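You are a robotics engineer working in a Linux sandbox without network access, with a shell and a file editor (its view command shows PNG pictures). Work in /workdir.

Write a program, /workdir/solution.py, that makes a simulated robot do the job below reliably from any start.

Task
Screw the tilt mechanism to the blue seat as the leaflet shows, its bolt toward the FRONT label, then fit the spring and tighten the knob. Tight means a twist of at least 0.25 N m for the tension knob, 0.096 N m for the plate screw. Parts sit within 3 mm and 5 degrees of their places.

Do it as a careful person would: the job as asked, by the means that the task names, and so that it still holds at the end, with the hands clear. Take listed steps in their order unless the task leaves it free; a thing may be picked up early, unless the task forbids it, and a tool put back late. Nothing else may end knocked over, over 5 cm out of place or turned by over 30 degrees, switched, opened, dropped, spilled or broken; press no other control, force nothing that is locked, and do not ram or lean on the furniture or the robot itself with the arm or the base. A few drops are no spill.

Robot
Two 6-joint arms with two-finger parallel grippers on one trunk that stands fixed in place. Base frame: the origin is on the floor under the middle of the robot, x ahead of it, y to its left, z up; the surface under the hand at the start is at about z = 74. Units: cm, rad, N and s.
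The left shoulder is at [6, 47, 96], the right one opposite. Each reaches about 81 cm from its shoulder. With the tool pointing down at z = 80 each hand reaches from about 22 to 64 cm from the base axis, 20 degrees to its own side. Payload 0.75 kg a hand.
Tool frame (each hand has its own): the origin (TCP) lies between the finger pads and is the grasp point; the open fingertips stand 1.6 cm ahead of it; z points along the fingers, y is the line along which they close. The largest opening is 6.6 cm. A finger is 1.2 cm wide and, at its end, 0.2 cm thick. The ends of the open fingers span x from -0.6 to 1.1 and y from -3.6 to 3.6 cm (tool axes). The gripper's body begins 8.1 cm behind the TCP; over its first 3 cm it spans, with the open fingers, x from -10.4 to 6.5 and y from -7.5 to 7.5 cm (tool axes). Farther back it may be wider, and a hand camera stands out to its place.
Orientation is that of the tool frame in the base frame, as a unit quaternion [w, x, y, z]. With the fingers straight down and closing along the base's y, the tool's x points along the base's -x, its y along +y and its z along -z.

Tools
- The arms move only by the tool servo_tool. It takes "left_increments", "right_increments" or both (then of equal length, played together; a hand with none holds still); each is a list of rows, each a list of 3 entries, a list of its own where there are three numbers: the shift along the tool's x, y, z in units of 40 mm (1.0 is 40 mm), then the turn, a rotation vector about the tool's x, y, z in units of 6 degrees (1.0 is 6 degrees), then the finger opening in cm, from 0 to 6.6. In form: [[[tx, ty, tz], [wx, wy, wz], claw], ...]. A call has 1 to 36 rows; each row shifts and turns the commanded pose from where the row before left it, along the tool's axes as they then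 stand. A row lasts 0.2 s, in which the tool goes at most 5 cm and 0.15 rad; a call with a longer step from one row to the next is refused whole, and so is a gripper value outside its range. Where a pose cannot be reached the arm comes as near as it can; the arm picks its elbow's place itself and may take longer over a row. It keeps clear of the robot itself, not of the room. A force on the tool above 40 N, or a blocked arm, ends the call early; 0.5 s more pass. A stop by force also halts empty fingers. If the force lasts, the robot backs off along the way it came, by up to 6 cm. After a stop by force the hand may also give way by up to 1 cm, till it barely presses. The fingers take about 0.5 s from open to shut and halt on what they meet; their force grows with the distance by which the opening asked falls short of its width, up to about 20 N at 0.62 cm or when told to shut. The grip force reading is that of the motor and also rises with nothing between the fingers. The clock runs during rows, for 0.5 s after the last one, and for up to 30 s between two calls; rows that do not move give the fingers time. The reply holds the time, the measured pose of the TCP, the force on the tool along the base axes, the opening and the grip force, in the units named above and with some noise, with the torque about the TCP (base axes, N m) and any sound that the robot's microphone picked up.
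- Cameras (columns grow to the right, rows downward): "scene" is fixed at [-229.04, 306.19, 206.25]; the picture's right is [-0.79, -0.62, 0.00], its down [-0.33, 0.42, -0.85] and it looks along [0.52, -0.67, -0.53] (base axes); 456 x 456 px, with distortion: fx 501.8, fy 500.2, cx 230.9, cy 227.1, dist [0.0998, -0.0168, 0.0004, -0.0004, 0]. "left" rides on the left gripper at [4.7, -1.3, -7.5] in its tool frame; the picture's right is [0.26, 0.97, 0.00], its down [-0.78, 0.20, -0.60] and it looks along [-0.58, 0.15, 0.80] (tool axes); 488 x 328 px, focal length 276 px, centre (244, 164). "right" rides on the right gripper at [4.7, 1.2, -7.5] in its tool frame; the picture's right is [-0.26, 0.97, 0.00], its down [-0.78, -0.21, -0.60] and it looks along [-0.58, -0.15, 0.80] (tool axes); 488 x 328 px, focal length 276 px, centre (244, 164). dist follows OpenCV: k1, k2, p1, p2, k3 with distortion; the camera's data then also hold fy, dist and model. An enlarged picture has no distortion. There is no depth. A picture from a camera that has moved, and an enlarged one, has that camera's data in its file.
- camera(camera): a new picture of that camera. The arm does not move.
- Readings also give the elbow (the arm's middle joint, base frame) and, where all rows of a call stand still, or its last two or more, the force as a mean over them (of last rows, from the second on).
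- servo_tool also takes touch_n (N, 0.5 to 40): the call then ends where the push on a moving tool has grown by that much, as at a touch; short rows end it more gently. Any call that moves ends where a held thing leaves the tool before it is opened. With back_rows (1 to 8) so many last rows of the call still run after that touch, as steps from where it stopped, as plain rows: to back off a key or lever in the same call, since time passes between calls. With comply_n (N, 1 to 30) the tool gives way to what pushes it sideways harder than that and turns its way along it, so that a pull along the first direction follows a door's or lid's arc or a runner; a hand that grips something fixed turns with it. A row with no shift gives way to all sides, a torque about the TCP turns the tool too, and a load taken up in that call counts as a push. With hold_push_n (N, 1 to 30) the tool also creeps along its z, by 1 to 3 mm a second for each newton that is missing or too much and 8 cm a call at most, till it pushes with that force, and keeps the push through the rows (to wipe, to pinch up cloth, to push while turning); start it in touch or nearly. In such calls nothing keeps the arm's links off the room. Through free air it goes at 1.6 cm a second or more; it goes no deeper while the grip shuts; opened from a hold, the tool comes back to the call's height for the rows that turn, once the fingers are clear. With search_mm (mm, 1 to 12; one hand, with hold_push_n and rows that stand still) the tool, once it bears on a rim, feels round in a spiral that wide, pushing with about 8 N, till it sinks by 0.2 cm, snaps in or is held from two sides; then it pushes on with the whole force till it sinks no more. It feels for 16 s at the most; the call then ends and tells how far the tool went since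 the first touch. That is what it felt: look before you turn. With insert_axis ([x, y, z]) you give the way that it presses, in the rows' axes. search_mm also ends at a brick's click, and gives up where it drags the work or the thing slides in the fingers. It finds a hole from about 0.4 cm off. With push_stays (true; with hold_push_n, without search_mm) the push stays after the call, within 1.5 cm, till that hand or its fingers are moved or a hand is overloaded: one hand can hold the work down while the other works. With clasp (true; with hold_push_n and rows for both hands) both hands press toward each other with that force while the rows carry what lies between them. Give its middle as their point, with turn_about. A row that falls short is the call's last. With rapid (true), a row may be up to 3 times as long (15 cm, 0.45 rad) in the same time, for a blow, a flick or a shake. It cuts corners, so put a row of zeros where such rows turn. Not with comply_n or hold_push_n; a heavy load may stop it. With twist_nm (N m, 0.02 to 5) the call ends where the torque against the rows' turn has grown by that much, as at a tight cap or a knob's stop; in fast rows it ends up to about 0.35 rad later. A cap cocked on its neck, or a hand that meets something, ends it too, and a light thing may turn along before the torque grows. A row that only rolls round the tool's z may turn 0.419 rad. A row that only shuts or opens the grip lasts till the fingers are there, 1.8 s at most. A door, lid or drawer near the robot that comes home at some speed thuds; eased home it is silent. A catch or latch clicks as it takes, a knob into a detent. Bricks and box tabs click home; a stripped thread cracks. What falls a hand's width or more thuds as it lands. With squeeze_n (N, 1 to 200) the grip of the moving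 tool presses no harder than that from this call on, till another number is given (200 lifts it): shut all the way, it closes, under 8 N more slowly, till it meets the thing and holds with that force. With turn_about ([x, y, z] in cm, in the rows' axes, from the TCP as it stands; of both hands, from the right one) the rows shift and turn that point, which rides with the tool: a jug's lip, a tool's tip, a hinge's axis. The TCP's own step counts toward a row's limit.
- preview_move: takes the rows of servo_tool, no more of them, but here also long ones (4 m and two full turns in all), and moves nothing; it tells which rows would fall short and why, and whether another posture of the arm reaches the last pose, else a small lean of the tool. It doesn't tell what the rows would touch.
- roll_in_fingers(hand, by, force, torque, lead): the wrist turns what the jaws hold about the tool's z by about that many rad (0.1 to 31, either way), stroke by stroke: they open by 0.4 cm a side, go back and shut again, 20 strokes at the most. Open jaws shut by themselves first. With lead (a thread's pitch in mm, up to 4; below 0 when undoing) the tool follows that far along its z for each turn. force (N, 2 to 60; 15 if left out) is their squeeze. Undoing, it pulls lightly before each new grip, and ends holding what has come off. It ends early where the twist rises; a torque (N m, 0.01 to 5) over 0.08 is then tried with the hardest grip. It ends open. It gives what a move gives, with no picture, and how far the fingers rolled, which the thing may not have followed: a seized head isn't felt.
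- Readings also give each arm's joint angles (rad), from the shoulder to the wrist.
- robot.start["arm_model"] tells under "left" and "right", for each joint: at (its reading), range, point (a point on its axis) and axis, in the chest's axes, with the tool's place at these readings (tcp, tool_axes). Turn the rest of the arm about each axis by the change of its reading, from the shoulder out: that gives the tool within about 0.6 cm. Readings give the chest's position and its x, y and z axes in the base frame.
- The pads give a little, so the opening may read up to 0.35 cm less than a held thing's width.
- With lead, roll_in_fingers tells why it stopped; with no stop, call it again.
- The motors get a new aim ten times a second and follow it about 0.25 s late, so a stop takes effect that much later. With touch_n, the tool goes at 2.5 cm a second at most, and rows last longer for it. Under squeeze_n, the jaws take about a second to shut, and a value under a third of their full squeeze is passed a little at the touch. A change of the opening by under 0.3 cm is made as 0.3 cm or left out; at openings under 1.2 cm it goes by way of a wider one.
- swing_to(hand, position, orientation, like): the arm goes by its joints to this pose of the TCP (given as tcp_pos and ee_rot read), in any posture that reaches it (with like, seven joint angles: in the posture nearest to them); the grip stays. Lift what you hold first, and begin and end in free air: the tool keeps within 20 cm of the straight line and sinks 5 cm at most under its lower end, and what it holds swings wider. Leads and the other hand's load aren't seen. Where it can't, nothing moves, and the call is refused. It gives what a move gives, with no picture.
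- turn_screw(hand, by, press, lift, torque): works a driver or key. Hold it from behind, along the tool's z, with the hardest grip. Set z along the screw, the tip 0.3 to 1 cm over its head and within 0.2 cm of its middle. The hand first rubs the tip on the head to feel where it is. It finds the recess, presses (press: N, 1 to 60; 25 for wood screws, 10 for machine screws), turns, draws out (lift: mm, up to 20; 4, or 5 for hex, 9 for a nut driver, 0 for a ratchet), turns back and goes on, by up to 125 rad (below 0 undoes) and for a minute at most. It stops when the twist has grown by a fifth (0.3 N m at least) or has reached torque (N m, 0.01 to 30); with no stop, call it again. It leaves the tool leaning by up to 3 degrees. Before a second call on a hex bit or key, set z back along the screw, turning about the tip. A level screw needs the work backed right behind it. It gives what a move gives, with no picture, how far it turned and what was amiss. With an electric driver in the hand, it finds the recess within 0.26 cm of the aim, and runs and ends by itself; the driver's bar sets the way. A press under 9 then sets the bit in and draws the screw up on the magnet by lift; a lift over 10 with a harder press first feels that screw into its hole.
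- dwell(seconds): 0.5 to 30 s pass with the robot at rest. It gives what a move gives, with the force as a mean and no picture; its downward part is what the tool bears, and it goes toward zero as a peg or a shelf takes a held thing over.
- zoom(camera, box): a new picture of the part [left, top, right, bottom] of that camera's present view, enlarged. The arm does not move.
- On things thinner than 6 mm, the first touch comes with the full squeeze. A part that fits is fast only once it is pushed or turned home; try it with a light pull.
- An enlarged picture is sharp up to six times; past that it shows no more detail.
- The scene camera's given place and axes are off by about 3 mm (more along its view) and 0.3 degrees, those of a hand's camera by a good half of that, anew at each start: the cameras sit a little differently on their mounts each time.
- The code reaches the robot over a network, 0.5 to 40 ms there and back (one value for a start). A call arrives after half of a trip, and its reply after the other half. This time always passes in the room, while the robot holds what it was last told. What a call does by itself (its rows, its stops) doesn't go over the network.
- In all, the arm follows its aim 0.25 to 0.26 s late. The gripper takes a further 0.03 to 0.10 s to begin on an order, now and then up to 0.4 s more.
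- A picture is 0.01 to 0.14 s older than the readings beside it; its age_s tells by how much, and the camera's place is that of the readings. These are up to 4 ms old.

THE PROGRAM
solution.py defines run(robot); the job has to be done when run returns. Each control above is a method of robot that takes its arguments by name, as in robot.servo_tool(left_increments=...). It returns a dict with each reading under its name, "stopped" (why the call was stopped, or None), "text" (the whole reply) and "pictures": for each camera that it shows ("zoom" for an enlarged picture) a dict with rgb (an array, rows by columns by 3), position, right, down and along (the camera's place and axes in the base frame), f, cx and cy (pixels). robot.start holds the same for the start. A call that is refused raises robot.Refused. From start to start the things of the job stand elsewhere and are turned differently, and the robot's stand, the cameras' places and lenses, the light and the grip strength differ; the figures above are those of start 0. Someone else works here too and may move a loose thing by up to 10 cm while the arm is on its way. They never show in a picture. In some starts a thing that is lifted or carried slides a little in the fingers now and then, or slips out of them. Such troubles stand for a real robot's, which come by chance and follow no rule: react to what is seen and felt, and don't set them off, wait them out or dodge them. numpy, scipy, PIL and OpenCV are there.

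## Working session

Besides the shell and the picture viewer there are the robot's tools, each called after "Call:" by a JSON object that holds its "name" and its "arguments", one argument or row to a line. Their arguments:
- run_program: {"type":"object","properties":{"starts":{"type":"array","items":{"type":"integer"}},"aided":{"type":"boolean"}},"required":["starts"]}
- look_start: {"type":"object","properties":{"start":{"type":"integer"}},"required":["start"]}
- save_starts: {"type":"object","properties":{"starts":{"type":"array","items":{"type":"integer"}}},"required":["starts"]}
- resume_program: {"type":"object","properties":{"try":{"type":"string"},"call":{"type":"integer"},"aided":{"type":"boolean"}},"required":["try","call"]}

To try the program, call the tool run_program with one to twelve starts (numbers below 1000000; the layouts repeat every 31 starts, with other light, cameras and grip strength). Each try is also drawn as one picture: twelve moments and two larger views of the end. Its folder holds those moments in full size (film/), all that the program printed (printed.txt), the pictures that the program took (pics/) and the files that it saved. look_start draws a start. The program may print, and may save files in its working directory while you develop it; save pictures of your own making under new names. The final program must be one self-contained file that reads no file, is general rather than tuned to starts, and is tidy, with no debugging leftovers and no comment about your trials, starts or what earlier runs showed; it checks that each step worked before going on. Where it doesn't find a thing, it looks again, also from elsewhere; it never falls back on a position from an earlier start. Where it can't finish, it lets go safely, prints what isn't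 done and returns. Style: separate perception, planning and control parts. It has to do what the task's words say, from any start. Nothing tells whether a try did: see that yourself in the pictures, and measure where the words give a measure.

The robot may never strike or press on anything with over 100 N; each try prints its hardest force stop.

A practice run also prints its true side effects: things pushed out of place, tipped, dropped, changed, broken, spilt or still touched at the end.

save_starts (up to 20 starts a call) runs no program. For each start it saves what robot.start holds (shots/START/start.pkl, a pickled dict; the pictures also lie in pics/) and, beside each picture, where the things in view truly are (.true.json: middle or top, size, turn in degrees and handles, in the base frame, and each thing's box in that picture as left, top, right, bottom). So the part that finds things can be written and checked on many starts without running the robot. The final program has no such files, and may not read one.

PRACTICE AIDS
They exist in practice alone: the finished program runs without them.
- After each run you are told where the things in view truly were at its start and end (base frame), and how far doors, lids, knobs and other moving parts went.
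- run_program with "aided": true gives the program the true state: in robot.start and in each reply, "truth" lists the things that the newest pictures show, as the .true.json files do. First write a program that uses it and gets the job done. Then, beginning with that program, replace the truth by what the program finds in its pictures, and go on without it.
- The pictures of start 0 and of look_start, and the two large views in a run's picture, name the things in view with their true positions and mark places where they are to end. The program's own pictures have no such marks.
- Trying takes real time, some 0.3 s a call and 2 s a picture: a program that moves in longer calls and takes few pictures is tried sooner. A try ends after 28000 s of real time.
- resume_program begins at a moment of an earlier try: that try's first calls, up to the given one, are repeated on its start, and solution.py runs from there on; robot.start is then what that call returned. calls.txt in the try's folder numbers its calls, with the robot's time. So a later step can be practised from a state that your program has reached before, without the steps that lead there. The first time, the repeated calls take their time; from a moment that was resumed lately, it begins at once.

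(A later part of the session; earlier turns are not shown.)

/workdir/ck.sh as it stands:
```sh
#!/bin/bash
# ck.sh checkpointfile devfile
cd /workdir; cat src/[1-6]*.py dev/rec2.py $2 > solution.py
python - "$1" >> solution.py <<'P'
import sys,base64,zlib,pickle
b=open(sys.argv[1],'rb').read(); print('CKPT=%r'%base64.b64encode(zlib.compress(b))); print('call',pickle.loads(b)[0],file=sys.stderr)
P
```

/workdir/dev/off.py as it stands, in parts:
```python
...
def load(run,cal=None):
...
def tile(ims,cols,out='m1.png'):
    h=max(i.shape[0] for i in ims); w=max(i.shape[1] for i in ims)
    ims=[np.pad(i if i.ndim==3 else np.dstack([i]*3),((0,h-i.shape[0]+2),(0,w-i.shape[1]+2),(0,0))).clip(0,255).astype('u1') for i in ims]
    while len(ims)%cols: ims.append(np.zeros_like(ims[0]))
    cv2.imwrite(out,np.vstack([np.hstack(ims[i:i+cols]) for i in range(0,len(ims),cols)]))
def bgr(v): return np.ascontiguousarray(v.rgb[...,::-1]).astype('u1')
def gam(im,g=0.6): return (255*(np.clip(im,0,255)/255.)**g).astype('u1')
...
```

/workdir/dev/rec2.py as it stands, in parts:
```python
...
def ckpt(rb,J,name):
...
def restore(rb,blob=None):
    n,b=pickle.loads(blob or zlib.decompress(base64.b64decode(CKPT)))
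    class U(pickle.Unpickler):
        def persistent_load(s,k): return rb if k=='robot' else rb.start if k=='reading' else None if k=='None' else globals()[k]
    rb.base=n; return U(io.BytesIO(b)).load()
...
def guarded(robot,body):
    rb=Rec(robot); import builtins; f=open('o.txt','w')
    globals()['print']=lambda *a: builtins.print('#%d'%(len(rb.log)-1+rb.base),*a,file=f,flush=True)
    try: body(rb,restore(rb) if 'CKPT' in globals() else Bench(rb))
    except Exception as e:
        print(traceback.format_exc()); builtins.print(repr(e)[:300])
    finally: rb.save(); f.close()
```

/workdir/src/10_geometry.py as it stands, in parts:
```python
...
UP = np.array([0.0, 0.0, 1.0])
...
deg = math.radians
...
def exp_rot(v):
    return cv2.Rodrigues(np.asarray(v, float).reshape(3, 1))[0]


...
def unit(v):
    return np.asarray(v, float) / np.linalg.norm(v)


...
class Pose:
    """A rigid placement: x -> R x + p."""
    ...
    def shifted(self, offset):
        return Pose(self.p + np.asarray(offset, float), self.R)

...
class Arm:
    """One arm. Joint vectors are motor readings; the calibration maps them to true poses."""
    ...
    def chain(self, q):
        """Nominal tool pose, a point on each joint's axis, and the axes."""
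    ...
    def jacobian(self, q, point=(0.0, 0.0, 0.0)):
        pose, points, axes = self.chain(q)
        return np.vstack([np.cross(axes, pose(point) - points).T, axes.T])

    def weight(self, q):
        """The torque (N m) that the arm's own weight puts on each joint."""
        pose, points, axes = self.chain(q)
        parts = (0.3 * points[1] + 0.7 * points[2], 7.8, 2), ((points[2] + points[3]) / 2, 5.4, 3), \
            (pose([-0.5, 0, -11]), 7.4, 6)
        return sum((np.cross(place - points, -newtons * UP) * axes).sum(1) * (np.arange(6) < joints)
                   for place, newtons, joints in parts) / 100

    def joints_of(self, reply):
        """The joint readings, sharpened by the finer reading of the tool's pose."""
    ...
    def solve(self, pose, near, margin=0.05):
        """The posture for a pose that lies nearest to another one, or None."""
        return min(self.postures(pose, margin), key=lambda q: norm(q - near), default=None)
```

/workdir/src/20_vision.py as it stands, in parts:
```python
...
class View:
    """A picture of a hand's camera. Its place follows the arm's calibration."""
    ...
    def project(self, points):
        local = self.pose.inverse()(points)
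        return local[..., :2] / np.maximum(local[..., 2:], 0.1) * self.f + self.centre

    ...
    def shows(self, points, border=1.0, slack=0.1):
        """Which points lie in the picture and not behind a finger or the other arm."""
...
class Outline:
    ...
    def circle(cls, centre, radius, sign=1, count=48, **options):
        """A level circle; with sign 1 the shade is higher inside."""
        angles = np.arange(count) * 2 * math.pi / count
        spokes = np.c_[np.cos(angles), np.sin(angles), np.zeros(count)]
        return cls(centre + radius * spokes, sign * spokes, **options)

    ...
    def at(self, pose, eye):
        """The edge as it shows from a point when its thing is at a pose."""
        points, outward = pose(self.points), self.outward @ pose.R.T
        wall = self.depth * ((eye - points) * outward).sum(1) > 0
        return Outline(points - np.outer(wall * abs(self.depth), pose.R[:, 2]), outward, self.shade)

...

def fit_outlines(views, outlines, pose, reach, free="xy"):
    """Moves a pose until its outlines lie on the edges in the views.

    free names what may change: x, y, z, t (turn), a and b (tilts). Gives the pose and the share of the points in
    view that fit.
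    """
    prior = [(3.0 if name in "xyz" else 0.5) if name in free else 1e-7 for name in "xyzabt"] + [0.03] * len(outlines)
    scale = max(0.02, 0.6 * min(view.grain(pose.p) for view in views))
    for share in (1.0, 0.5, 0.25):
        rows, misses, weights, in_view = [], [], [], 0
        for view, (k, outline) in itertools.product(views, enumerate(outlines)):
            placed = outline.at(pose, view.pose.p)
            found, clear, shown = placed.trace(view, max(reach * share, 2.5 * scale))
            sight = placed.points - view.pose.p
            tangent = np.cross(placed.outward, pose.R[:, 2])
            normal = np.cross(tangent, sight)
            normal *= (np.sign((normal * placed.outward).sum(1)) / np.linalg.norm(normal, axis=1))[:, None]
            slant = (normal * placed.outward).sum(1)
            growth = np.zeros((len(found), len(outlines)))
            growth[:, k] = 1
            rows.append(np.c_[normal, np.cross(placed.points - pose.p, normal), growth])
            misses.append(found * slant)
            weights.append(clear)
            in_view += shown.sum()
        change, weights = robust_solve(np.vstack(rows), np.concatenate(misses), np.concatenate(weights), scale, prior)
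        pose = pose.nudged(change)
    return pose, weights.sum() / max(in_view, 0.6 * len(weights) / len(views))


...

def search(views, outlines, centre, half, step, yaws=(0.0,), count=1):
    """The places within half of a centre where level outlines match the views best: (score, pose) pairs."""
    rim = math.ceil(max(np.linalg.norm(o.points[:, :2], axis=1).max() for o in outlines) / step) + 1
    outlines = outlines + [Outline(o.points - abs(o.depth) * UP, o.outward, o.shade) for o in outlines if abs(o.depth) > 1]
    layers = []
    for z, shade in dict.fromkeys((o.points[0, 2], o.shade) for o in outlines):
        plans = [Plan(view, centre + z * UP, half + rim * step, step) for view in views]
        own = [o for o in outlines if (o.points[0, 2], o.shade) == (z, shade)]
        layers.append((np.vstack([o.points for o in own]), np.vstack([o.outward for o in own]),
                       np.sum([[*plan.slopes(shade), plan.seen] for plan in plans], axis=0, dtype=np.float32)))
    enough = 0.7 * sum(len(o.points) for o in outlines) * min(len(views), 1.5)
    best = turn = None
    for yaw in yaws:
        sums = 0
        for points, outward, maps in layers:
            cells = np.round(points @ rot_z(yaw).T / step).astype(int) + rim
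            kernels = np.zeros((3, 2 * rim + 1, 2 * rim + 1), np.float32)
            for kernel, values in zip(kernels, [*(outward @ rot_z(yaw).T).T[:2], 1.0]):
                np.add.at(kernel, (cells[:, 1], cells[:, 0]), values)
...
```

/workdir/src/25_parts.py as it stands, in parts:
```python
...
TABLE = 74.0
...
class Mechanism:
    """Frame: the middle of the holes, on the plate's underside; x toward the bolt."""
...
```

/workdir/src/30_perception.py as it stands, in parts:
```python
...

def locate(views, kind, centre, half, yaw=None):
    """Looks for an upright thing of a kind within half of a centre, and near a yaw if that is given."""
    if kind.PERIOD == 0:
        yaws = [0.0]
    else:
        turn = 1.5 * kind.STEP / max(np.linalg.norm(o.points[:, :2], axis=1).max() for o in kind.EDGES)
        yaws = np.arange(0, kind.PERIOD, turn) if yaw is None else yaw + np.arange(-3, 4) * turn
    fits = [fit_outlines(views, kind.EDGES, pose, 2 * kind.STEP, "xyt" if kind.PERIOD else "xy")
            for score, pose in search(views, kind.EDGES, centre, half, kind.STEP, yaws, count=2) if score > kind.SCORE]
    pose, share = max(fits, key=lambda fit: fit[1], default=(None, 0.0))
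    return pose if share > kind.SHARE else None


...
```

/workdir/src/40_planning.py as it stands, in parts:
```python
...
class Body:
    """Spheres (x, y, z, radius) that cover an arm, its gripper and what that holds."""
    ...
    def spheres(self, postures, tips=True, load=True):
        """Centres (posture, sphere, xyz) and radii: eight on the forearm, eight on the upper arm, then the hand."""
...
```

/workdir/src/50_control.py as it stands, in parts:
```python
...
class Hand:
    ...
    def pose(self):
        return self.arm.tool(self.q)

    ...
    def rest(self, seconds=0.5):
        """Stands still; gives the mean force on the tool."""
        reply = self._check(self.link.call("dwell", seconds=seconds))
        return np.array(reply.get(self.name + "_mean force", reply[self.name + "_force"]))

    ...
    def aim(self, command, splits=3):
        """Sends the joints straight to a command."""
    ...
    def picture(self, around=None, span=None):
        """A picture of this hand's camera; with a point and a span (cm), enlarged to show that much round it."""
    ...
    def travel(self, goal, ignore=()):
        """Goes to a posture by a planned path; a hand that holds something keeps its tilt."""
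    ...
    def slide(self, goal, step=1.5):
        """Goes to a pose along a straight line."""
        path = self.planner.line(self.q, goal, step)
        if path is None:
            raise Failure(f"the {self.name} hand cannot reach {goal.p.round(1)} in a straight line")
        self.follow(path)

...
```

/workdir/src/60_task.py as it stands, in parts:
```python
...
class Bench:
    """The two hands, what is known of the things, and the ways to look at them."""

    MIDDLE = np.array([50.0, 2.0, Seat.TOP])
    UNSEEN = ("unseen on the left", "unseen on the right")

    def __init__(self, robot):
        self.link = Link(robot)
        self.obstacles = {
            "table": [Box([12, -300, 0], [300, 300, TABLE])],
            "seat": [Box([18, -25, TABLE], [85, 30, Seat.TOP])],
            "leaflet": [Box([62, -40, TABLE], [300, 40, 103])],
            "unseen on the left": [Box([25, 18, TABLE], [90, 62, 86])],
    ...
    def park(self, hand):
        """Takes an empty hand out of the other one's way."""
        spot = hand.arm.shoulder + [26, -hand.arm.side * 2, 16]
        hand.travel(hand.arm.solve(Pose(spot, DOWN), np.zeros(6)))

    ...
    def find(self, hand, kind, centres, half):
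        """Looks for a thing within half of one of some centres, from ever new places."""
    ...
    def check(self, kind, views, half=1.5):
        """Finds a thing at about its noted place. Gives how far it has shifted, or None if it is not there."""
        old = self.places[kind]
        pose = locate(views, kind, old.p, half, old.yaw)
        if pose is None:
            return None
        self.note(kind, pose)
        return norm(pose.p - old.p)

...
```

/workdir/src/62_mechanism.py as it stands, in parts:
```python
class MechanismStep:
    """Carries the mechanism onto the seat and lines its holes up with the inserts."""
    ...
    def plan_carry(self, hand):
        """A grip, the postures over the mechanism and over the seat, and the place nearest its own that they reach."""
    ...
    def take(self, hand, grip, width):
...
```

```bash
cd /workdir; for d in runs/049*; do echo == $d; cut -c1-150 $d/o.txt | head -70; done
```

```text
== runs/049_start1
#97 [0.16 0.14 0.11 0.19 0.08 0.22 0.09 0.17 0.19 0.21 0.17 0.26 0.16 0.52 0.29 0.45 0.25 0.41 0.95 0.72 0.42 0.36 0.32 0.35]
#97 seat [61.327  6.597 79.8  ] -91.6275276402303
#98 checkpoint cal call 98 t 117.4 cpu 14
#124 shift None
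#143 shift None
#162 shift None
#182 shift None
#203 shift None
#213 Traceback (most recent call last):
  File "solution.py", line 1446, in guarded
    try: body(rb,restore(rb) if 'CKPT' in globals() else Bench(rb))
         ~~~~^^^^^^^^^^^^^^^^^^^^^^^^^^^^^^^^^^^^^^^^^^^^^^^^^^^^^^
  File "solution.py", line 1453, in body
    MechanismStep(J).run(); ckpt(rb,J,'mech')
    ~~~~~~~~~~~~~~~~~~~~^^
  File "solution.py", line 1390, in run
    if self.carry(hand):
       ~~~~~~~~~~^^^^^^
  File "solution.py", line 1322, in carry
    raise Failure("the mechanism could not be gripped")
<run_path>.Failure: the mechanism could not be gripped

#213 real 237 s, 214 calls
== runs/049_start2
#80 REFUSED swing_to it found no way there; nothing moved
#97 [0.36 0.13 0.18 0.07 0.18 0.11 0.44 0.1  0.11 0.32 0.09 0.12 0.19 0.12 0.18 0.09 0.26 0.15 0.16 0.34 0.23 0.32 0.32]
#97 seat [51.851  5.181 79.8  ] 93.38542144419188
#98 checkpoint cal call 98 t 112.8 cpu 13
#121 shift 0.07853974109803252
#125 gap 5.57 [ 0.108 -0.021  0.088]
#127 Traceback (most recent call last):
  File "solution.py", line 1446, in guarded
    try: body(rb,restore(rb) if 'CKPT' in globals() else Bench(rb))
         ~~~~^^^^^^^^^^^^^^^^^^^^^^^^^^^^^^^^^^^^^^^^^^^^^^^^^^^^^^
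  File "solution.py", line 1453, in body
    MechanismStep(J).run(); ckpt(rb,J,'mech')
    ~~~~~~~~~~~~~~~~~~~~^^
  File "solution.py", line 1390, in run
    if self.carry(hand):
       ~~~~~~~~~~^^^^^^
  File "solution.py", line 1326, in carry
    hand.travel(target)
    ~~~~~~~~~~~^^^^^^^^
  File "solution.py", line 1070, in travel
    self.follow(self.planner.leg(a, b, steady))
    ~~~~~~~~~~~^^^^^^^^^^^^^^^^^^^^^^^^^^^^^^^^
  File "solution.py", line 1059, in follow
    self.play(rows)
    ~~~~~~~~~^^^^^^
  File "solution.py", line 1011, in play
    reply = self._check(self.link.call("servo_tool", **{self.name + "_increments": rows[i:i + 36]}, **options))
  File "solution.py", line 991, in _check
    raise kind(f"{self.name} hand: {reply['stopped']}")
<run_path>.Bumped: left hand: stopped in row 11 (left hand): the arm was blocked; the commanded pose is now the measured one

#127 real 123 s, 128 calls
== runs/049_start4
#103 [0.15 0.24 0.22 0.11 0.07 0.08 0.13 0.29 0.12 0.19 0.15 0.09 0.05 0.13 0.14 0.19 0.07 0.1  0.25 0.14 0.27 0.06 0.1 ]
#103 seat [45.868  1.06  79.8  ] -89.27153305948663
#104 checkpoint cal call 104 t 122.9 cpu 13
#129 shift None
#150 shift None
#169 shift None
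#191 shift None
#211 shift None
#227 Traceback (most recent call last):
  File "solution.py", line 1446, in guarded
    try: body(rb,restore(rb) if 'CKPT' in globals() else Bench(rb))
         ~~~~^^^^^^^^^^^^^^^^^^^^^^^^^^^^^^^^^^^^^^^^^^^^^^^^^^^^^^
  File "solution.py", line 1453, in body
    MechanismStep(J).run(); ckpt(rb,J,'mech')
    ~~~~~~~~~~~~~~~~~~~~^^
  File "solution.py", line 1390, in run
    if self.carry(hand):
       ~~~~~~~~~~^^^^^^
  File "solution.py", line 1322, in carry
    raise Failure("the mechanism could not be gripped")
<run_path>.Failure: the mechanism could not be gripped

#227 real 260 s, 228 calls
== runs/049_start8
#103 [0.26 0.17 0.28 0.25 0.14 0.3  0.3  0.15 0.2  0.16 0.18 0.07 0.14 0.19 0.26 0.1  0.25 0.33 0.5  0.22 0.28 0.37 0.17 0.16]
#103 seat [41.575 -1.391 79.8  ] -93.01759080336363
#104 checkpoint cal call 104 t 127.0 cpu 14
#128 shift None
#148 shift None
#169 shift None
#193 shift None
#212 shift None
#228 Traceback (most recent call last):
  File "solution.py", line 1446, in guarded
    try: body(rb,restore(rb) if 'CKPT' in globals() else Bench(rb))
         ~~~~^^^^^^^^^^^^^^^^^^^^^^^^^^^^^^^^^^^^^^^^^^^^^^^^^^^^^^
  File "solution.py", line 1453, in body
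    MechanismStep(J).run(); ckpt(rb,J,'mech')
    ~~~~~~~~~~~~~~~~~~~~^^
  File "solution.py", line 1390, in run
    if self.carry(hand):
       ~~~~~~~~~~^^^^^^
  File "solution.py", line 1322, in carry
    raise Failure("the mechanism could not be gripped")
<run_path>.Failure: the mechanism could not be gripped

#228 real 244 s, 229 calls
```

```bash
cd /workdir; python - <<'E'
s=open('dev/off.py').read()
s+='''
class _RB:
    def __init__(s,st): s.start=st; s.base=0; s.Refused=Exception
def loadck(run,name='cal',src=None):
    L=pickle.load(open(run+'/log.pkl','rb')); J=restore(_RB(L[-1][2] if 'left_tcp_pos' in L[-1][2] else L[0][2]),open((src or run)+'/'+name+'.ck','rb').read())
    A={'left':J.left.arm,'right':J.right.arm}; last=L[0][2]; V={}
    base=0 if 'arm_model' in L[0][2] and L[0][2]['t']==0 else pickle.load(open((src or run)+'/'+name+'.ck','rb'))[0]
    for i,(n,kw,o) in enumerate(L):
        if 'left_tcp_pos' in o and n not in ('camera','zoom'): last=o
        if n in('camera','zoom') and kw['camera']!='scene':
            h=kw['camera']; oh='left' if h=='right' else 'right'; pic=list(o['pictures'].values())[0]
            b=Body(A[oh]); b.opening=last[oh+'_finger_gap']; c,r=b.spheres(A[oh].joints_of(last))
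            v=View(A[h],A[h].joints_of(last),last[h+'_finger_gap'],pic,(c[0],r)); v.reply=o; v.last=last; v.i=i+base; V[i+base]=v
    return J,V,{i+base:l for i,l in enumerate(L)}
def draw(v,outlines,pose,s=2):
    im=cv2.resize(gam(bgr(v),0.7),None,fx=s,fy=s,interpolation=cv2.INTER_CUBIC)
    for o in outlines:
        p=o.at(pose,v.pose.p); sh=v.shows(p.points,3,0.25)
        for uv,k in zip(v.project(p.points),sh):
            if abs(uv).max()<2000: cv2.circle(im,tuple((uv*s).astype(int).tolist()),1,(0,255,0) if k else (0,0,255),-1)
    return im
'''
open('dev/off.py','w').write(s)
E
cat > t24.py <<'E'
exec(open('dev/off.py').read())
ims=[]
for run,i in (('runs/049_start1',124),('runs/049_start8',128),('runs/049_start4',129),('runs/049_start2',121)):
    J,V,L=loadck(run); vs=[v for k,v in V.items() if i-22<k<i and v.arm.name=='left' and k>104]
    P=locate(vs,Mechanism,np.array([J.seat.p[0],40,74.]),22); v=V[i]
    print(len(vs),P.p,search([v],Mechanism.EDGES,P.p,1.5,0.3,[P.yaw])[0][0],fit_outlines([v],Mechanism.EDGES,P,0.6,'xyt')[1],fit_outlines([v],Mechanism.EDGES,P,0.6,'xyt')[0].p)
    ims.append(draw(v,Mechanism.EDGES,P,1.5))
tile(ims,2)
J,V,L=loadck('runs/049_start2')
for i in (125,126,127): print(L[i][0],len(L[i][1].get('left_increments',[])),L[i][2]['left_tcp_pos'],L[i][2]['left_joint angles'],L[i][2]['left_force'])
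print(np.array([[*r[0],*r[1]] for r in L[127][1]['left_increments']])[:14].round(2))
E
python t24.py
```

```text
4 [49.321 42.375 74.   ] 0.3049129545688629 0.17846703880747056 [49.37  42.376 74.   ]
4 [41.241 36.554 74.   ] 0.32744133472442627 0.22660638306125996 [41.286 36.568 74.   ]
4 [38.696 36.315 74.   ] 0.310735285282135 0.22498268742024752 [38.722 36.289 74.   ]
3 [50.763 39.611 74.   ] 0.4829122722148895 0.4308763659983104 [50.786 39.673 74.   ]
servo_tool 3 [51.68, 39.36, 76.45] [0.157, 0.656, 0.0, 1.634, 0.031, 0.819, -0.246] [-1.5, 1.5, 5.1]
servo_tool 6 [50.97, 39.42, 77.0] [0.157, 0.648, 0.0, 1.625, 0.031, 0.876, -0.246] [6.6, -0.3, -17.8]
servo_tool 12 [51.53, 35.58, 80.42] [0.229, 0.648, 0.0, 1.485, 0.045, 1.075, 0.449] [-0.7, 0.0, -7.1]
[[ 0.01 -0.08  0.12  0.05  0.17 -0.38]
 [ 0.01 -0.08  0.12  0.05  0.17 -0.38]
 [-0.1  -0.11 -0.23  0.02 -0.03 -0.76]
 [-0.09 -0.12 -0.23  0.02 -0.03 -0.76]
 [-0.07 -0.13 -0.23  0.02 -0.02 -0.76]
 [-0.06 -0.13 -0.23  0.02 -0.02 -0.75]
 [-0.04 -0.13 -0.24  0.02 -0.02 -0.75]
 [-0.02 -0.13 -0.24  0.02 -0.02 -0.75]
 [-0.01 -0.13 -0.24  0.02 -0.02 -0.75]
 [ 0.01 -0.13 -0.24  0.02 -0.02 -0.75]
 [ 0.01 -0.06 -0.12  0.01 -0.01 -0.38]
 [ 0.01 -0.06 -0.12  0.01 -0.01 -0.38]]
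```

View /workdir/m1.png

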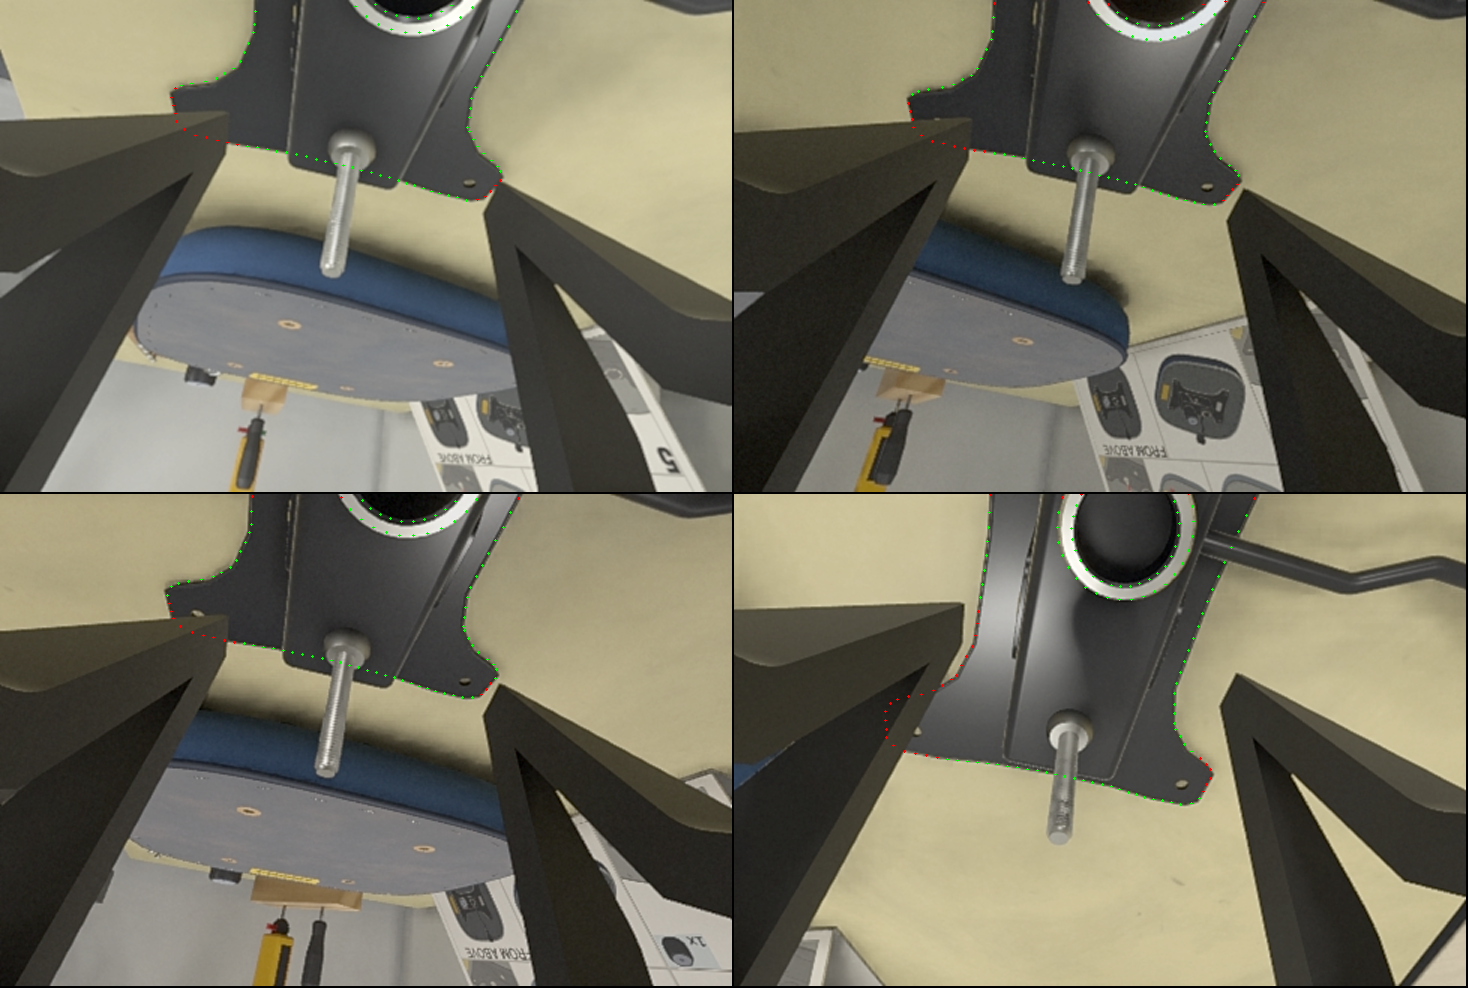

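```bash
cd /workdir; cat > t25.py <<'E'
import pickle,glob,numpy as np
np.set_printoptions(precision=3, suppress=True, linewidth=170)
for run in sorted(glob.glob('runs/0[0-4]*')):
    try: L=pickle.load(open(run+'/log.pkl','rb'))
    except Exception as e: continue
    rows=[(i,n,o) for i,(n,kw,o) in enumerate(L) if 'left_finger_gap' in o and 5.3<o['left_finger_gap']<5.75 and n not in('camera','zoom')]
    if rows: print(run,len(rows),rows[0][0],rows[-1][0],rows[0][2]['left_tcp_pos'],rows[-1][2]['left_tcp_pos'],[o['stopped'][:60] for _,_,o in rows if o.get('stopped')][:2])
E
python t25.py
```

```text
runs/012_start4 2 5 7 [38.97, 36.25, 76.84] [38.62, 36.35, 80.26] []
runs/013_start4 5 7 22 [38.89, 36.15, 76.66] [37.64, 36.98, 82.14] []
runs/014_start4 27 7 72 [38.99, 36.22, 76.74] [38.82, 36.15, 76.6] []
runs/014_start8 27 7 74 [41.38, 35.67, 76.36] [41.96, 35.73, 76.41] []
runs/015_start4 19 6 40 [38.68, 36.07, 76.46] [46.71, 1.24, 82.44] []
runs/015_start8 20 7 44 [41.27, 35.84, 76.15] [41.36, -2.14, 82.22] []
runs/049_start2 3 125 127 [51.68, 39.36, 76.45] [51.53, 35.58, 80.42] ['stopped in row 11 (left hand): the arm was blocked; the comm']
```

```bash
cd /workdir; cat > t25.py <<'E'
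exec(open('dev/off.py').read())
for run in sys.argv[1:]:
    L=pickle.load(open(run+'/log.pkl','rb')); A=Arm('left',L[0][2])
    for i,(n,kw,o) in enumerate(L):
        if 'left_finger_gap' in o and 5.3<o['left_finger_gap']<5.75 and n not in('camera','zoom'):
            q=A.joints_of(o); c=np.delete(kw['like'],2) if 'like' in kw else None
            F=np.array(o.get('left_mean force',o['left_force'])); tq=A.jacobian(q).T@np.r_[F/100,np.array(o['left_torque'])]
            J=A.jacobian(q); tau=-(J[:3].T@F/100+J[3:].T@np.array(o['left_torque']))-A.weight(q)
            print(i,n[:5],o['left_tcp_pos'],q[1:3],(c-q)[1:5] if c is not None else '',F,'motor',tau[1:3].round(1),'own',A.weight(q)[1:3].round(1))
E
python t25.py runs/015_start4 runs/049_start2;  python t25.py runs/015_start8 | head -12
```

```text
6 servo [38.68, 36.07, 76.46] [0.421 2.241]  [-2.95  0.47  4.28] motor [-3.4 -1.7] own [4.7 1.5]
7 servo [38.08, 36.18, 77.24] [0.391 2.248]  [  3.26  -0.55 -13.89] motor [-8.6 -2.3] own [4.6 1.5]
8 servo [38.01, 36.25, 77.27] [0.389 2.25 ]  [  2.94  -0.38 -13.73] motor [-8.6 -2.4] own [4.6 1.5]
10 servo [38.0, 36.25, 77.29] [0.388 2.251]  [  2.72  -0.28 -13.44] motor [-8.6 -2.5] own [4.6 1.5]
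12 servo [38.04, 36.28, 77.3] [0.387 2.251]  [  2.52  -0.17 -12.98] motor [-8.4 -2.5] own [4.6 1.5]
14 servo [38.06, 36.29, 77.36] [0.386 2.253]  [  1.83  -0.19 -11.32] motor [-7.8 -2.4] own [4.6 1.5]
24 servo [38.1, 36.35, 76.46] [0.41  2.268]  [-3.55  1.22  6.25] motor [-3.8 -2.6] own [4.6 1.4]
25 servo [37.63, 36.43, 77.19] [0.38  2.277]  [  3.5  -0.1 -13.7] motor [-8.3 -2.1] own [4.5 1.5]
26 servo [37.23, 36.47, 83.69] [0.175 2.266]  [  2.    0.1 -13.3] motor [-8. -4.] own [4. 2.]
28 servo [46.35, 2.75, 84.0] [0.808 1.113]  [-5.7  6.7 -2.6] motor [-10.2  -6.3] own [7.8 3.1]
29 servo [46.76, 1.95, 84.02] [0.841 1.051]  [-5.   6.6 -4.6] motor [-11.7  -6.9] own [7.9 3.1]
31 servo [46.76, 1.88, 84.0] [0.844 1.045]  [-6.5  8.1 -1.5] motor [-10.2  -6.6] own [7.9 3.1]
33 servo [46.84, 1.35, 83.98] [0.845 1.051]  [0.9 6.  9.6] motor [-2.9 -1.2] own [7.9 3.1]
34 servo [46.84, 1.35, 83.95] [0.833 1.08 ]  [ 3.2  4.6 11.6] motor [-1.1  0.5] own [7.9 3.1]
35 servo [46.84, 1.37, 83.95] [0.834 1.079]  [ 4.9  3.1 12.9] motor [0.3 1.9] own [7.9 3.1]
36 servo [46.79, 1.37, 83.93] [0.838 1.072]  [ 7.8  2.1 16.2] motor [2.8 4. ] own [7.9 3.1]
37 servo [46.82, 1.39, 83.92] [0.838 1.073]  [10.5  3.1 23. ] motor [6.7 6.4] own [7.9 3.1]
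38 servo [46.8, 1.4, 83.79] [0.84  1.073]  [ 9.4  4.2 23.7] motor [7.2 6.4] own [7.9 3.1]
40 servo [46.71, 1.24, 82.44] [0.856 1.091]  [10.52  3.07 24.72] motor [7.8 7. ] own [7.9 3.1]
125 servo [51.68, 39.36, 76.45] [0.656 1.633]  [-0.56  0.62  4.32] motor [-4.9 -1.8] own [6.5 2.3]
126 servo [50.97, 39.42, 77.0] [0.648 1.625]  [  6.6  -0.3 -17.8] motor [-13.4  -3.8] own [6.5 2.3]
127 servo [51.53, 35.58, 80.42] [0.648 1.485]  [-0.7  0.  -7.1] motor [-10.2  -4.6] own [6.7 2.6]
7 servo [41.27, 35.84, 76.15] [0.45  2.182]  [-6.31  0.89  9.38] motor [-2.5 -2.4] own [5.  1.6]
8 servo [40.63, 35.97, 76.8] [0.425 2.189]  [  2.71  -0.83 -14.15] motor [-9.4 -2.9] own [4.9 1.6]
9 servo [40.62, 35.97, 76.83] [0.424 2.19 ]  [  2.78  -0.4  -13.94] motor [-9.3 -2.9] own [4.9 1.6]
11 servo [40.57, 36.01, 76.85] [0.422 2.19 ]  [  2.21  -0.38 -13.73] motor [-9.3 -3.1] own [4.9 1.6]
13 servo [40.57, 36.01, 76.89] [0.421 2.191]  [  1.87  -0.38 -13.21] motor [-9.2 -3.2] own [4.9 1.6]
15 servo [40.57, 36.04, 76.92] [0.42  2.192]  [  2.06  -0.21 -12.48] motor [-8.9 -3. ] own [4.9 1.6]
17 servo [40.58, 36.04, 76.96] [0.419 2.191]  [  0.77  -0.13 -11.19] motor [-8.5 -3.1] own [4.9 1.6]
28 servo [40.72, 35.89, 76.26] [0.438 2.203]  [-4.5   1.47  5.27] motor [-3.8 -2.5] own [4.9 1.6]
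29 servo [40.2, 36.01, 77.18] [0.403 2.213]  [  3.7  -0.4 -14.2] motor [-9.1 -2.5] own [4.8 1.6]
30 servo [39.9, 36.17, 83.4] [0.219 2.194]  [  0.8   0.4 -14. ] motor [-9.1 -4.9] own [4.4 2.1]
32 servo [41.38, 1.7, 83.11] [0.745 1.253]  [-4.6  4.5 -9.2] motor [-13.6  -7.9] own [7.5 3. ]
33 servo [41.54, -1.11, 83.08] [0.832 1.087]  [-4.9  5.7 -9.7] motor [-14.6  -8.5] own [7.8 3. ]
```

```bash
cd /workdir; cat > t25.py <<'E'
exec(open('dev/off.py').read())
def cmds(L,h,lo,hi):
    A=Arm(h,L[0][2]) if 'arm_model' in L[0][2] else Arm(h,pickle.load(open('shots/0/start.pkl','rb'))); P=None
    for i,(n,kw,o) in enumerate(L):
        if n=='swing_to' and kw['hand']==h: c=np.delete(kw['like'],2); P=A.chain(c)[0]
        elif n=='servo_tool' and h+'_increments' in kw and P is not None:
            for r in kw[h+'_increments']: P=P@Pose(np.array(r[0])*4,exp_rot(np.array(r[1])*deg(6)))
            c=A.solve(P,c,-0.3)
        elif n!='dwell': continue
        if lo<=i<=hi and P is not None:
            q=A.joints_of(o); J=A.jacobian(q); F=np.array(o.get(h+'_mean force',o[h+'_force'])); tau=-(J[:3].T@F/100+J[3:].T@np.array(o[h+'_torque']))-A.weight(q)
            print(i,n[:5],'t',o['t'],o[h+'_tcp_pos'],'cmd',P.p.round(2),'q',q[1:3],'lag',(c-q),'motor',tau[1:3].round(1),F.round(0))
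if __name__=='__main__':
    cmds(pickle.load(open(sys.argv[1]+'/log.pkl','rb')),sys.argv[2],int(sys.argv[3]),int(sys.argv[4]))
E
python t25.py runs/049_start2 left 121 127;  python t25.py runs/015_start8 left 5 44;
```

```text
122 swing t 146.9 [52.38, 38.85, 83.19] cmd [52.57 38.72 83.42] q [0.526 1.601] lag [ 0.004 -0.005  0.001 -0.005 -0.009  0.005] motor [-6.  -2.1] [1. 1. 1.]
123 swing t 147.6 [51.54, 39.39, 80.39] cmd [51.74 39.42 80.66] q [0.572 1.628] lag [-0.002 -0.005 -0.     0.003 -0.005 -0.002] motor [-5.8 -2. ] [1. 0. 1.]
124 servo t 149.2 [51.69, 39.41, 76.46] cmd [51.95 39.29 76.75] q [0.656 1.633] lag [ 0.002 -0.006  0.    -0.    -0.009  0.001] motor [-6.2 -2.2] [0. 0. 1.]
125 servo t 150.5 [51.68, 39.36, 76.45] cmd [51.95 39.29 76.75] q [0.656 1.633] lag [ 0.001 -0.006 -0.    -0.    -0.008  0.001] motor [-4.9 -1.8] [-1.  1.  4.]
126 servo t 152.2 [50.97, 39.42, 77.0] cmd [53.39 39.04 82.28] q [0.648 1.625] lag [-0.    -0.101 -0.021  0.     0.001  0.001] motor [-13.4  -3.8] [  7.  -0. -18.]
127 servo t 155.1 [51.53, 35.58, 80.42] cmd [53.97 34.11 90.1 ] q [0.648 1.485] lag [ 0.019 -0.165 -0.063 -0.004  0.056  0.19 ] motor [-10.2  -4.6] [-1.  0. -7.]
```

```bash
cd /workdir; python - <<'E'
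s=open('src/20_vision.py').read()
s=s.replace('''def fit_outlines(views, outlines, pose, reach, free="xy"):''','''def fit_outlines(views, outlines, pose, reach, free="xy", needed=0.6):''')
s=s.replace('''    view that fit.
''','''    view that fit; if less than the needed part of them is in view, the lacking ones count as misfits.
''')
s=s.replace("0.6 * len(weights) / len(views)","needed * len(weights) / len(views)")
s=s.replace("yaws=(0.0,), count=1):","yaws=(0.0,), count=1, needed=0.6):").replace("enough = 0.7 * sum","enough = 1.15 * needed * sum")
open('src/20_vision.py','w').write(s)
s=open('src/30_perception.py').read()
s=s.replace('''def locate(views, kind, centre, half, yaw=None):''','''def locate(views, kind, centre, half, yaw=None, needed=0.6):''')
s=s.replace('''    fits = [fit_outlines(views, kind.EDGES, pose, 2 * kind.STEP, "xyt" if kind.PERIOD else "xy")
            for score, pose in search(views, kind.EDGES, centre, half, kind.STEP, yaws, count=2) if score > kind.SCORE]''','''    fits = [fit_outlines(views, kind.EDGES, pose, 2 * kind.STEP, "xyt" if kind.PERIOD else "xy", needed)
            for score, pose in search(views, kind.EDGES, centre, half, kind.STEP, yaws, 2, needed) if score > kind.SCORE]''')
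open('src/30_perception.py','w').write(s)
s=open('src/60_task.py').read()
s=s.replace("locate(views, kind, old.p, half, old.yaw)","locate(views, kind, old.p, half, old.yaw, 0.25)")
open('src/60_task.py','w').write(s)
E
cat > dev/e32.py <<'E'
def motor(H):
    o=H.link.reading; A=H.arm; q=H.q; J=A.jacobian(q); F=np.array(o.get(H.name+'_mean force',o[H.name+'_force']))
    return -(J[:3].T@F/100+J[3:].T@np.array(o[H.name+'_torque']))-A.weight(q)
def body(rb,J):
    H=J.left; M=MechanismStep(J); J.park(J.right)
    J.find(H, Mechanism, [np.array([J.seat.p[0], 40.0, TABLE])], 16); del J.obstacles["unseen on the left"]
    ckpt(rb,J,'found')
    grip, over, target, place = M.plan_carry(H); H.travel(over); print(J.check(Mechanism,[H.picture()])); M.take(H,grip,5.57)
    ckpt(rb,J,'held')
    P=H.pose; out=unit((P.p-H.arm.shoulder)*[1,1,0]); r0=(P.p-H.arm.shoulder)@out
    at=lambda r,z: P.shifted(out*(r-r0)+z*UP)
    def say(t): H.rest(); print(t,H.pose.p.round(2),'q',H.q[1:3],'lag',(H.command-H.q)[1:5],'motor',motor(H)[1:5].round(1),'own',H.arm.weight(H.q)[1:3].round(1),H.gap)
    rmin=max(32,J.seat.p[0]-26)
    H.weight=4; H.slide(at(rmin,0)); say('slid')
    H.weight=10; H.slide(at(rmin,5)); say('lifted')
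    for r in range(int(rmin),62,3):
        try:
            H.slide(at(r,5)); say('out %d'%r)
            q=H.q.copy(); c=H.command.copy(); c[1]=q[1]-0.12; H.aim(c); say('   raised by %.3f'%(q[1]-H.q[1]))
        except Bumped as e: print(e)
def run(robot): guarded(robot,body)
E
./ck.sh runs/049_start2/cal.ck dev/e32.py
```

```text
call 98
```

Call:
{"name": "resume_program", "arguments": {
  "try": "runs/049_start2",
  "call": 98,
  "aided": true
}}

```text
start 2: the program ran to its end; ended at 200 s after 72 calls; force stops 0; side effects: ty plate is still touched; picture: runs/050_start2/film.png
truly, at the start (base frame, cm): blue typist seat middle [52.2, 5.0, 76.9], turned 93.0 degrees; tilt mechanism middle [53.1, 44.4, 78.9], turned -20.0 degrees; tension spring middle [49.4, -20.3, 76.0], turned -72.0 degrees; tension knob middle [43.7, -30.5, 76.4], turned -48.0 degrees; electric cross screwdriver middle [63.5, -34.6, 89.9], turned -89.0 degrees; screw block middle [33.9, -26.8, 75.0], turned -93.0 degrees; cross screwdriver middle [63.4, -26.3, 84.1], turned -89.0 degrees; way bar (green end pushed in: it drives in; red: o middle [63.0, -34.7, 84.8], slid to 0.5 (shut -0.5, open 0.5); electric cross screwdriver shaft middle [63.6, -34.6, 79.5], turned to 0.0 degrees (shut 0.0, open 360.0); tool block middle [63.5, -30.4, 77.5], turned -89.0 degrees
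truly, at the end (base frame, cm): blue typist seat middle [52.2, 5.0, 76.9], turned 93.0 degrees; tilt mechanism middle [66.4, 42.2, 84.4], turned -19.0 degrees; tension spring middle [49.4, -20.3, 76.0], turned -72.0 degrees; tension knob middle [43.7, -30.5, 76.4], turned -48.0 degrees; electric cross screwdriver middle [63.5, -34.6, 89.9], turned -89.0 degrees; screw block middle [33.9, -26.8, 75.0], turned -93.0 degrees; way bar (green end pushed in: it drives in; red: o middle [63.0, -34.7, 84.8], slid to 0.5 (shut -0.5, open 0.5)
truly, parts that move: way bar (green end pushed in: it drives in; red: o slides from -5 (shut) to 5 (open) mm: 5 at the start, 5 to 5 on the way, 5 at the end; electric cross screwdriver shaft turns from 0 (shut) to 360 (open) degrees: 0 at the start, 0 to 0 on the way, 0 at the end
```

```bash
cd /workdir; cut -c1-190 runs/050*/o.txt | head -70
```

```text
#117 checkpoint found call 117 t 139.7 cpu 7
#121 0.03440952649419516
#125 gap 5.57 [ 0.041 -0.044 -0.019]
#126 checkpoint held call 126 t 148.8 cpu 8
#128 slid [37.85 41.7  76.31] q [0.365 2.227] lag [-0.029 -0.001 -0.001  0.007] motor [-5.6 -0.4 -0.2  0.9] own [4.6 1.6] 5.57
#130 lifted [37.8  41.74 81.32] q [0.219 2.208] lag [-0.039 -0.023  0.002  0.008] motor [-8.6 -4.3 -0.   0.1] own [4.3 2. ] 5.57
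#132 out 32 [37.59 41.7  81.26] q [0.219 2.212] lag [-0.029 -0.009 -0.003  0.003] motor [-7.7 -3.4 -0.1  0.3] own [4.3 2. ] 5.57
#134    raised by 0.076 [38.52 41.61 83.75] q [0.142 2.212] lag [-0.043 -0.009  0.002 -0.002] motor [-8.1 -4.  -0.   0.3] own [4.1 2.3] 5.57
#136 out 35 [40.75 41.25 81.28] q [0.293 2.086] lag [-0.013 -0.02   0.002  0.003] motor [-8.7 -5.5 -0.  -0.7] own [4.8 2.1] 5.57
#138    raised by 0.073 [41.76 41.11 83.96] q [0.22  2.084] lag [-0.046 -0.018  0.002  0.001] motor [-9.3 -4.8 -0.   0. ] own [4.6 2.4] 5.57
#140 out 38 [43.73 40.79 81.27] q [0.367 1.96 ] lag [-0.016 -0.019  0.004  0.   ] motor [-9.4 -5.8 -0.  -0.8] own [5.2 2.3] 5.57
#142    raised by 0.070 [44.66 40.63 84.06] q [0.296 1.959] lag [-0.049 -0.017  0.002 -0.003] motor [-10.1  -5.1  -0.1  -0. ] own [5.1 2.5] 5.57
#144 out 41 [46.65 40.19 81.3 ] q [0.438 1.832] lag [-0.015 -0.023 -0.005  0.003] motor [-10.2  -6.2  -0.   -0.9] own [5.7 2.4] 5.57
#146    raised by 0.067 [47.6  40.11 84.23] q [0.371 1.828] lag [-0.052 -0.018 -0.001 -0.003] motor [-11.   -5.3  -0.   -0. ] own [5.6 2.6] 5.57
#148 out 44 [49.61 39.78 81.23] q [0.516 1.694] lag [-0.017 -0.025  0.     0.006] motor [-10.9  -6.3   0.   -0.9] own [6.1 2.5] 5.57
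#150    raised by 0.005 [49.71 39.76 81.57] q [0.511 1.689] lag [-0.115 -0.02  -0.001 -0.002] motor [-13.7  -3.9  -0.    1.7] own [6.1 2.5] 5.57
#152 out 47 [52.62 39.31 81.31] q [0.598 1.541] lag [-0.019 -0.023 -0.     0.003] motor [-11.8  -6.7   0.   -1. ] own [6.6 2.6] 5.57
#154    raised by 0.001 [52.67 39.32 81.48] q [0.596 1.537] lag [-0.118 -0.02   0.001 -0.002] motor [-14.3  -3.9   0.    1.9] own [6.6 2.6] 5.57
#156 out 50 [55.59 38.81 81.25] q [0.689 1.372] lag [-0.022 -0.022  0.     0.002] motor [-12.7  -7.    0.   -1.1] own [7.1 2.7] 5.57
#158    raised by 0.001 [55.64 38.82 81.41] q [0.688 1.368] lag [-0.119 -0.018  0.    -0.003] motor [-14.8  -3.7  -0.    2.1] own [7.1 2.7] 5.57
#160 out 53 [58.5  38.35 81.2 ] q [0.789 1.181] lag [-0.024 -0.024  0.001  0.002] motor [-13.4  -7.5   0.   -1.4] own [7.5 2.8] 5.57
#162    raised by 0.000 [58.58 38.33 81.42] q [0.788 1.176] lag [-0.119 -0.019  0.    -0.003] motor [-15.3  -4.3   0.    2. ] own [7.5 2.9] 5.57
#164 out 56 [61.45 37.81 81.23] q [0.909 0.949] lag [-0.025 -0.025 -0.002  0.003] motor [-14.5  -7.9   0.   -1.6] own [8. 3.] 5.57
#166    raised by 0.001 [61.51 37.8  81.49] q [0.908 0.942] lag [-0.119 -0.018 -0.002 -0.004] motor [-15.8  -4.6   0.    2.2] own [8. 3.] 5.57
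#168 out 59 [64.3  37.37 81.2 ] q [1.077 0.62 ] lag [-0.021 -0.036 -0.     0.009] motor [-15.7  -8.3   0.   -2. ] own [8.4 3.1] 5.57
#170    raised by -0.001 [64.55 37.32 81.87] q [1.076 0.599] lag [-0.119 -0.015 -0.    -0.004] motor [-14.9  -3.3  -0.    3.7] own [8.4 3.1] 5.57
#170 real 75 s, 73 calls
```

```bash
cd /workdir; cat > t26.py <<'E'
import pickle,glob,numpy as np
for run in sorted(glob.glob('runs/0[0-4]*')):
    try: L=pickle.load(open(run+'/log.pkl','rb'))
    except Exception as e: continue
    for h in ('left','right'):
        rows=[(i,n,o) for i,(n,kw,o) in enumerate(L) if h+'_finger_gap' in o and 4.0<o[h+'_finger_gap']<4.3 and n not in('camera','zoom')]
        if rows: print(run,h,len(rows),rows[0][0],rows[-1][0],rows[0][2][h+'_tcp_pos'],rows[-1][2][h+'_tcp_pos'],[o['stopped'][:60] for _,_,o in rows if o.get('stopped')][:2])
E
python t26.py
```

```text
runs/016_start8 right 7 21 33 [47.22, -41.17, 92.09] [30.56, -18.33, 103.74] []
runs/017_start8 right 15 0 15 [30.57, -18.3, 103.76] [27.48, -33.34, 93.72] []
runs/018_start8 right 14 0 25 [26.2, -28.86, 94.54] [25.67, -28.85, 97.43] []
runs/019_start8 right 2 0 1 [30.55, -18.32, 103.74] [30.52, -18.33, 103.74] []
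runs/020_start8 right 40 0 39 [30.55, -18.32, 103.74] [30.34, -18.42, 103.52] ['stopped in row 3 (left hand): the force on the tool passed i', 'stopped in row 2 (left hand): the force on the tool passed i']
runs/021_start8 right 119 0 118 [30.55, -18.32, 103.74] [30.38, -18.35, 103.96] []
runs/022_start8 right 13 0 19 [26.18, -28.88, 94.52] [26.16, -28.76, 96.61] []
runs/023_start8 right 147 0 146 [30.55, -18.32, 103.74] [29.75, -17.89, 101.98] []
runs/024_start8 right 115 0 114 [30.55, -18.32, 103.74] [30.34, -18.37, 102.53] []
runs/025_start8 right 120 0 119 [26.18, -28.88, 94.52] [25.57, -29.05, 99.69] []
runs/026_start8 right 276 0 275 [26.18, -28.88, 94.52] [25.77, -28.97, 99.78] []
runs/027_start8 right 98 0 97 [26.18, -28.88, 94.52] [25.61, -28.84, 101.96] []
runs/028_start8 right 255 0 254 [26.18, -28.88, 94.52] [26.05, -28.83, 94.46] []
runs/029_start8 right 108 0 119 [26.18, -28.88, 94.52] [26.22, -28.93, 94.37] []
runs/030_start8 right 3 9 11 [46.34, -41.39, 91.8] [25.49, -28.9, 98.66] []
runs/031_start8 right 14 0 17 [25.48, -28.89, 98.68] [25.46, -28.77, 94.84] []
runs/038_start8 right 15 45 60 [47.33, -41.19, 92.51] [33.96, -11.47, 100.34] []
runs/039_start8 right 77 0 85 [33.97, -11.46, 100.36] [33.41, -11.8, 98.56] []
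runs/040_start8 right 4 0 5 [33.95, -11.48, 100.34] [33.69, -11.36, 100.05] []
runs/041_start8 right 53 0 61 [33.93, -11.47, 100.28] [33.56, -12.03, 98.67] []
```

```bash
cd /workdir; python t25.py runs/038_start8 right 42 60 | cut -c1-200
```

```text
42 swing t 187.7 [44.54, -41.15, 93.92] cmd [ 45.06 -41.22  94.58] q [-0.103  2.546] lag [-0.007 -0.002 -0.014 -0.011  0.002  0.006] motor [-2.8 -2.8] [-2. -0.  1.]
43 swing t 188.6 [46.28, -41.28, 92.95] cmd [ 46.81 -41.27  93.58] q [-0.024  2.5  ] lag [-0.002  0.    -0.013 -0.009  0.01   0.007] motor [-3.2 -3. ] [-2. -0.  1.]
44 swing t 189.3 [47.18, -41.26, 92.46] cmd [ 47.69 -41.3   93.08] q [0.016 2.473] lag [-0.004 -0.    -0.011 -0.016  0.011  0.014] motor [-3.5 -3.2] [-3. -0.  0.]
45 servo t 191.0 [47.33, -41.19, 92.51] cmd [ 47.69 -41.3   93.08] q [0.02  2.471] lag [-0.004 -0.004 -0.009 -0.003  0.005  0.002] motor [-3.3 -3. ] [-3.  0.  1.]
46 swing t 191.8 [47.29, -41.24, 92.54] cmd [ 47.76 -41.12  94.17] q [0.014 2.465] lag [-0.001 -0.028 -0.012 -0.006 -0.    -0.001] motor [-5.9 -3.7] [ 2.  1. -7.]
47 swing t 192.6 [47.19, -41.23, 93.37] cmd [ 47.72 -41.16  95.17] q [-0.017  2.459] lag [-0.001 -0.03  -0.016  0.009 -0.001 -0.009] motor [-6.1 -4.1] [ 2.  0. -7.]
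48 swing t 193.4 [47.14, -41.27, 94.9] cmd [ 47.66 -41.22  96.66] q [-0.068  2.445] lag [ 0.001 -0.026 -0.019  0.02   0.004 -0.018] motor [-5.8 -4. ] [ 2.  1. -6.]
49 swing t 194.5 [47.03, -41.31, 97.74] cmd [ 47.52 -41.35  99.6 ] q [-0.15   2.404] lag [-0.003 -0.026 -0.022  0.016 -0.002 -0.016] motor [-5.5 -4.9] [ 1.  1. -6.]
50 swing t 195.8 [46.98, -41.7, 101.45] cmd [ 47.28 -41.62 103.44] q [-0.235  2.328] lag [-0.002 -0.028 -0.02   0.001 -0.004 -0.006] motor [-4.8 -4.9] [ 0.  1. -4.]
51 swing t 196.9 [46.84, -41.71, 104.26] cmd [ 47.08 -41.62 106.27] q [-0.288  2.269] lag [-0.001 -0.024 -0.027  0.026  0.002 -0.028] motor [-5.  -5.4] [ 1.  0. -5.]
52 servo t 199.7 [38.22, -15.13, 105.69] cmd [ 33.86 -10.79 105.55] q [-0.199  2.202] lag [ 0.113  0.016 -0.04  -1.044 -0.094  1.009] motor [-4.5 -5.6] [-3. -2. -3.]
53 swing t 200.9 [35.02, -12.03, 102.51] cmd [ 34.95 -11.87 103.02] q [-0.143  2.215] lag [ 0.    -0.006 -0.008 -0.206 -0.008  0.209] motor [-4.7 -4.4] [-0.  0. -3.]
54 swing t 202.5 [33.74, -11.5, 99.97] cmd [ 33.72 -11.25 100.51] q [-0.107  2.239] lag [ 0.003 -0.005 -0.002  0.302 -0.007 -0.284] motor [-4.5 -4. ] [-0. -0. -2.]
55 swing t 203.7 [34.59, -11.87, 101.16] cmd [ 34.93 -11.81 103.4 ] q [-0.123  2.229] lag [-0.005 -0.031 -0.022 -0.264  0.001  0.269] motor [-4.9 -4.2] [ 1. -0. -3.]
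56 swing t 205.3 [34.02, -11.56, 100.44] cmd [ 33.93 -11.23 101.02] q [-0.113  2.242] lag [ 0.006 -0.004 -0.005  0.148 -0.007 -0.128] motor [-4.6 -4. ] [-0.  0. -2.]
57 swing t 207.0 [34.57, -11.83, 101.52] cmd [ 34.9  -11.71 103.82] q [-0.129  2.228] lag [-0.005 -0.03  -0.027 -0.532 -0.002  0.527] motor [-5.4 -4.3] [ 2.  1. -4.]
58 swing t 208.6 [33.96, -11.48, 100.41] cmd [ 33.84 -11.15 101.02] q [-0.112  2.239] lag [ 0.005 -0.005 -0.003  0.2   -0.009 -0.187] motor [-4.7 -4.1] [-1.  1. -2.]
```

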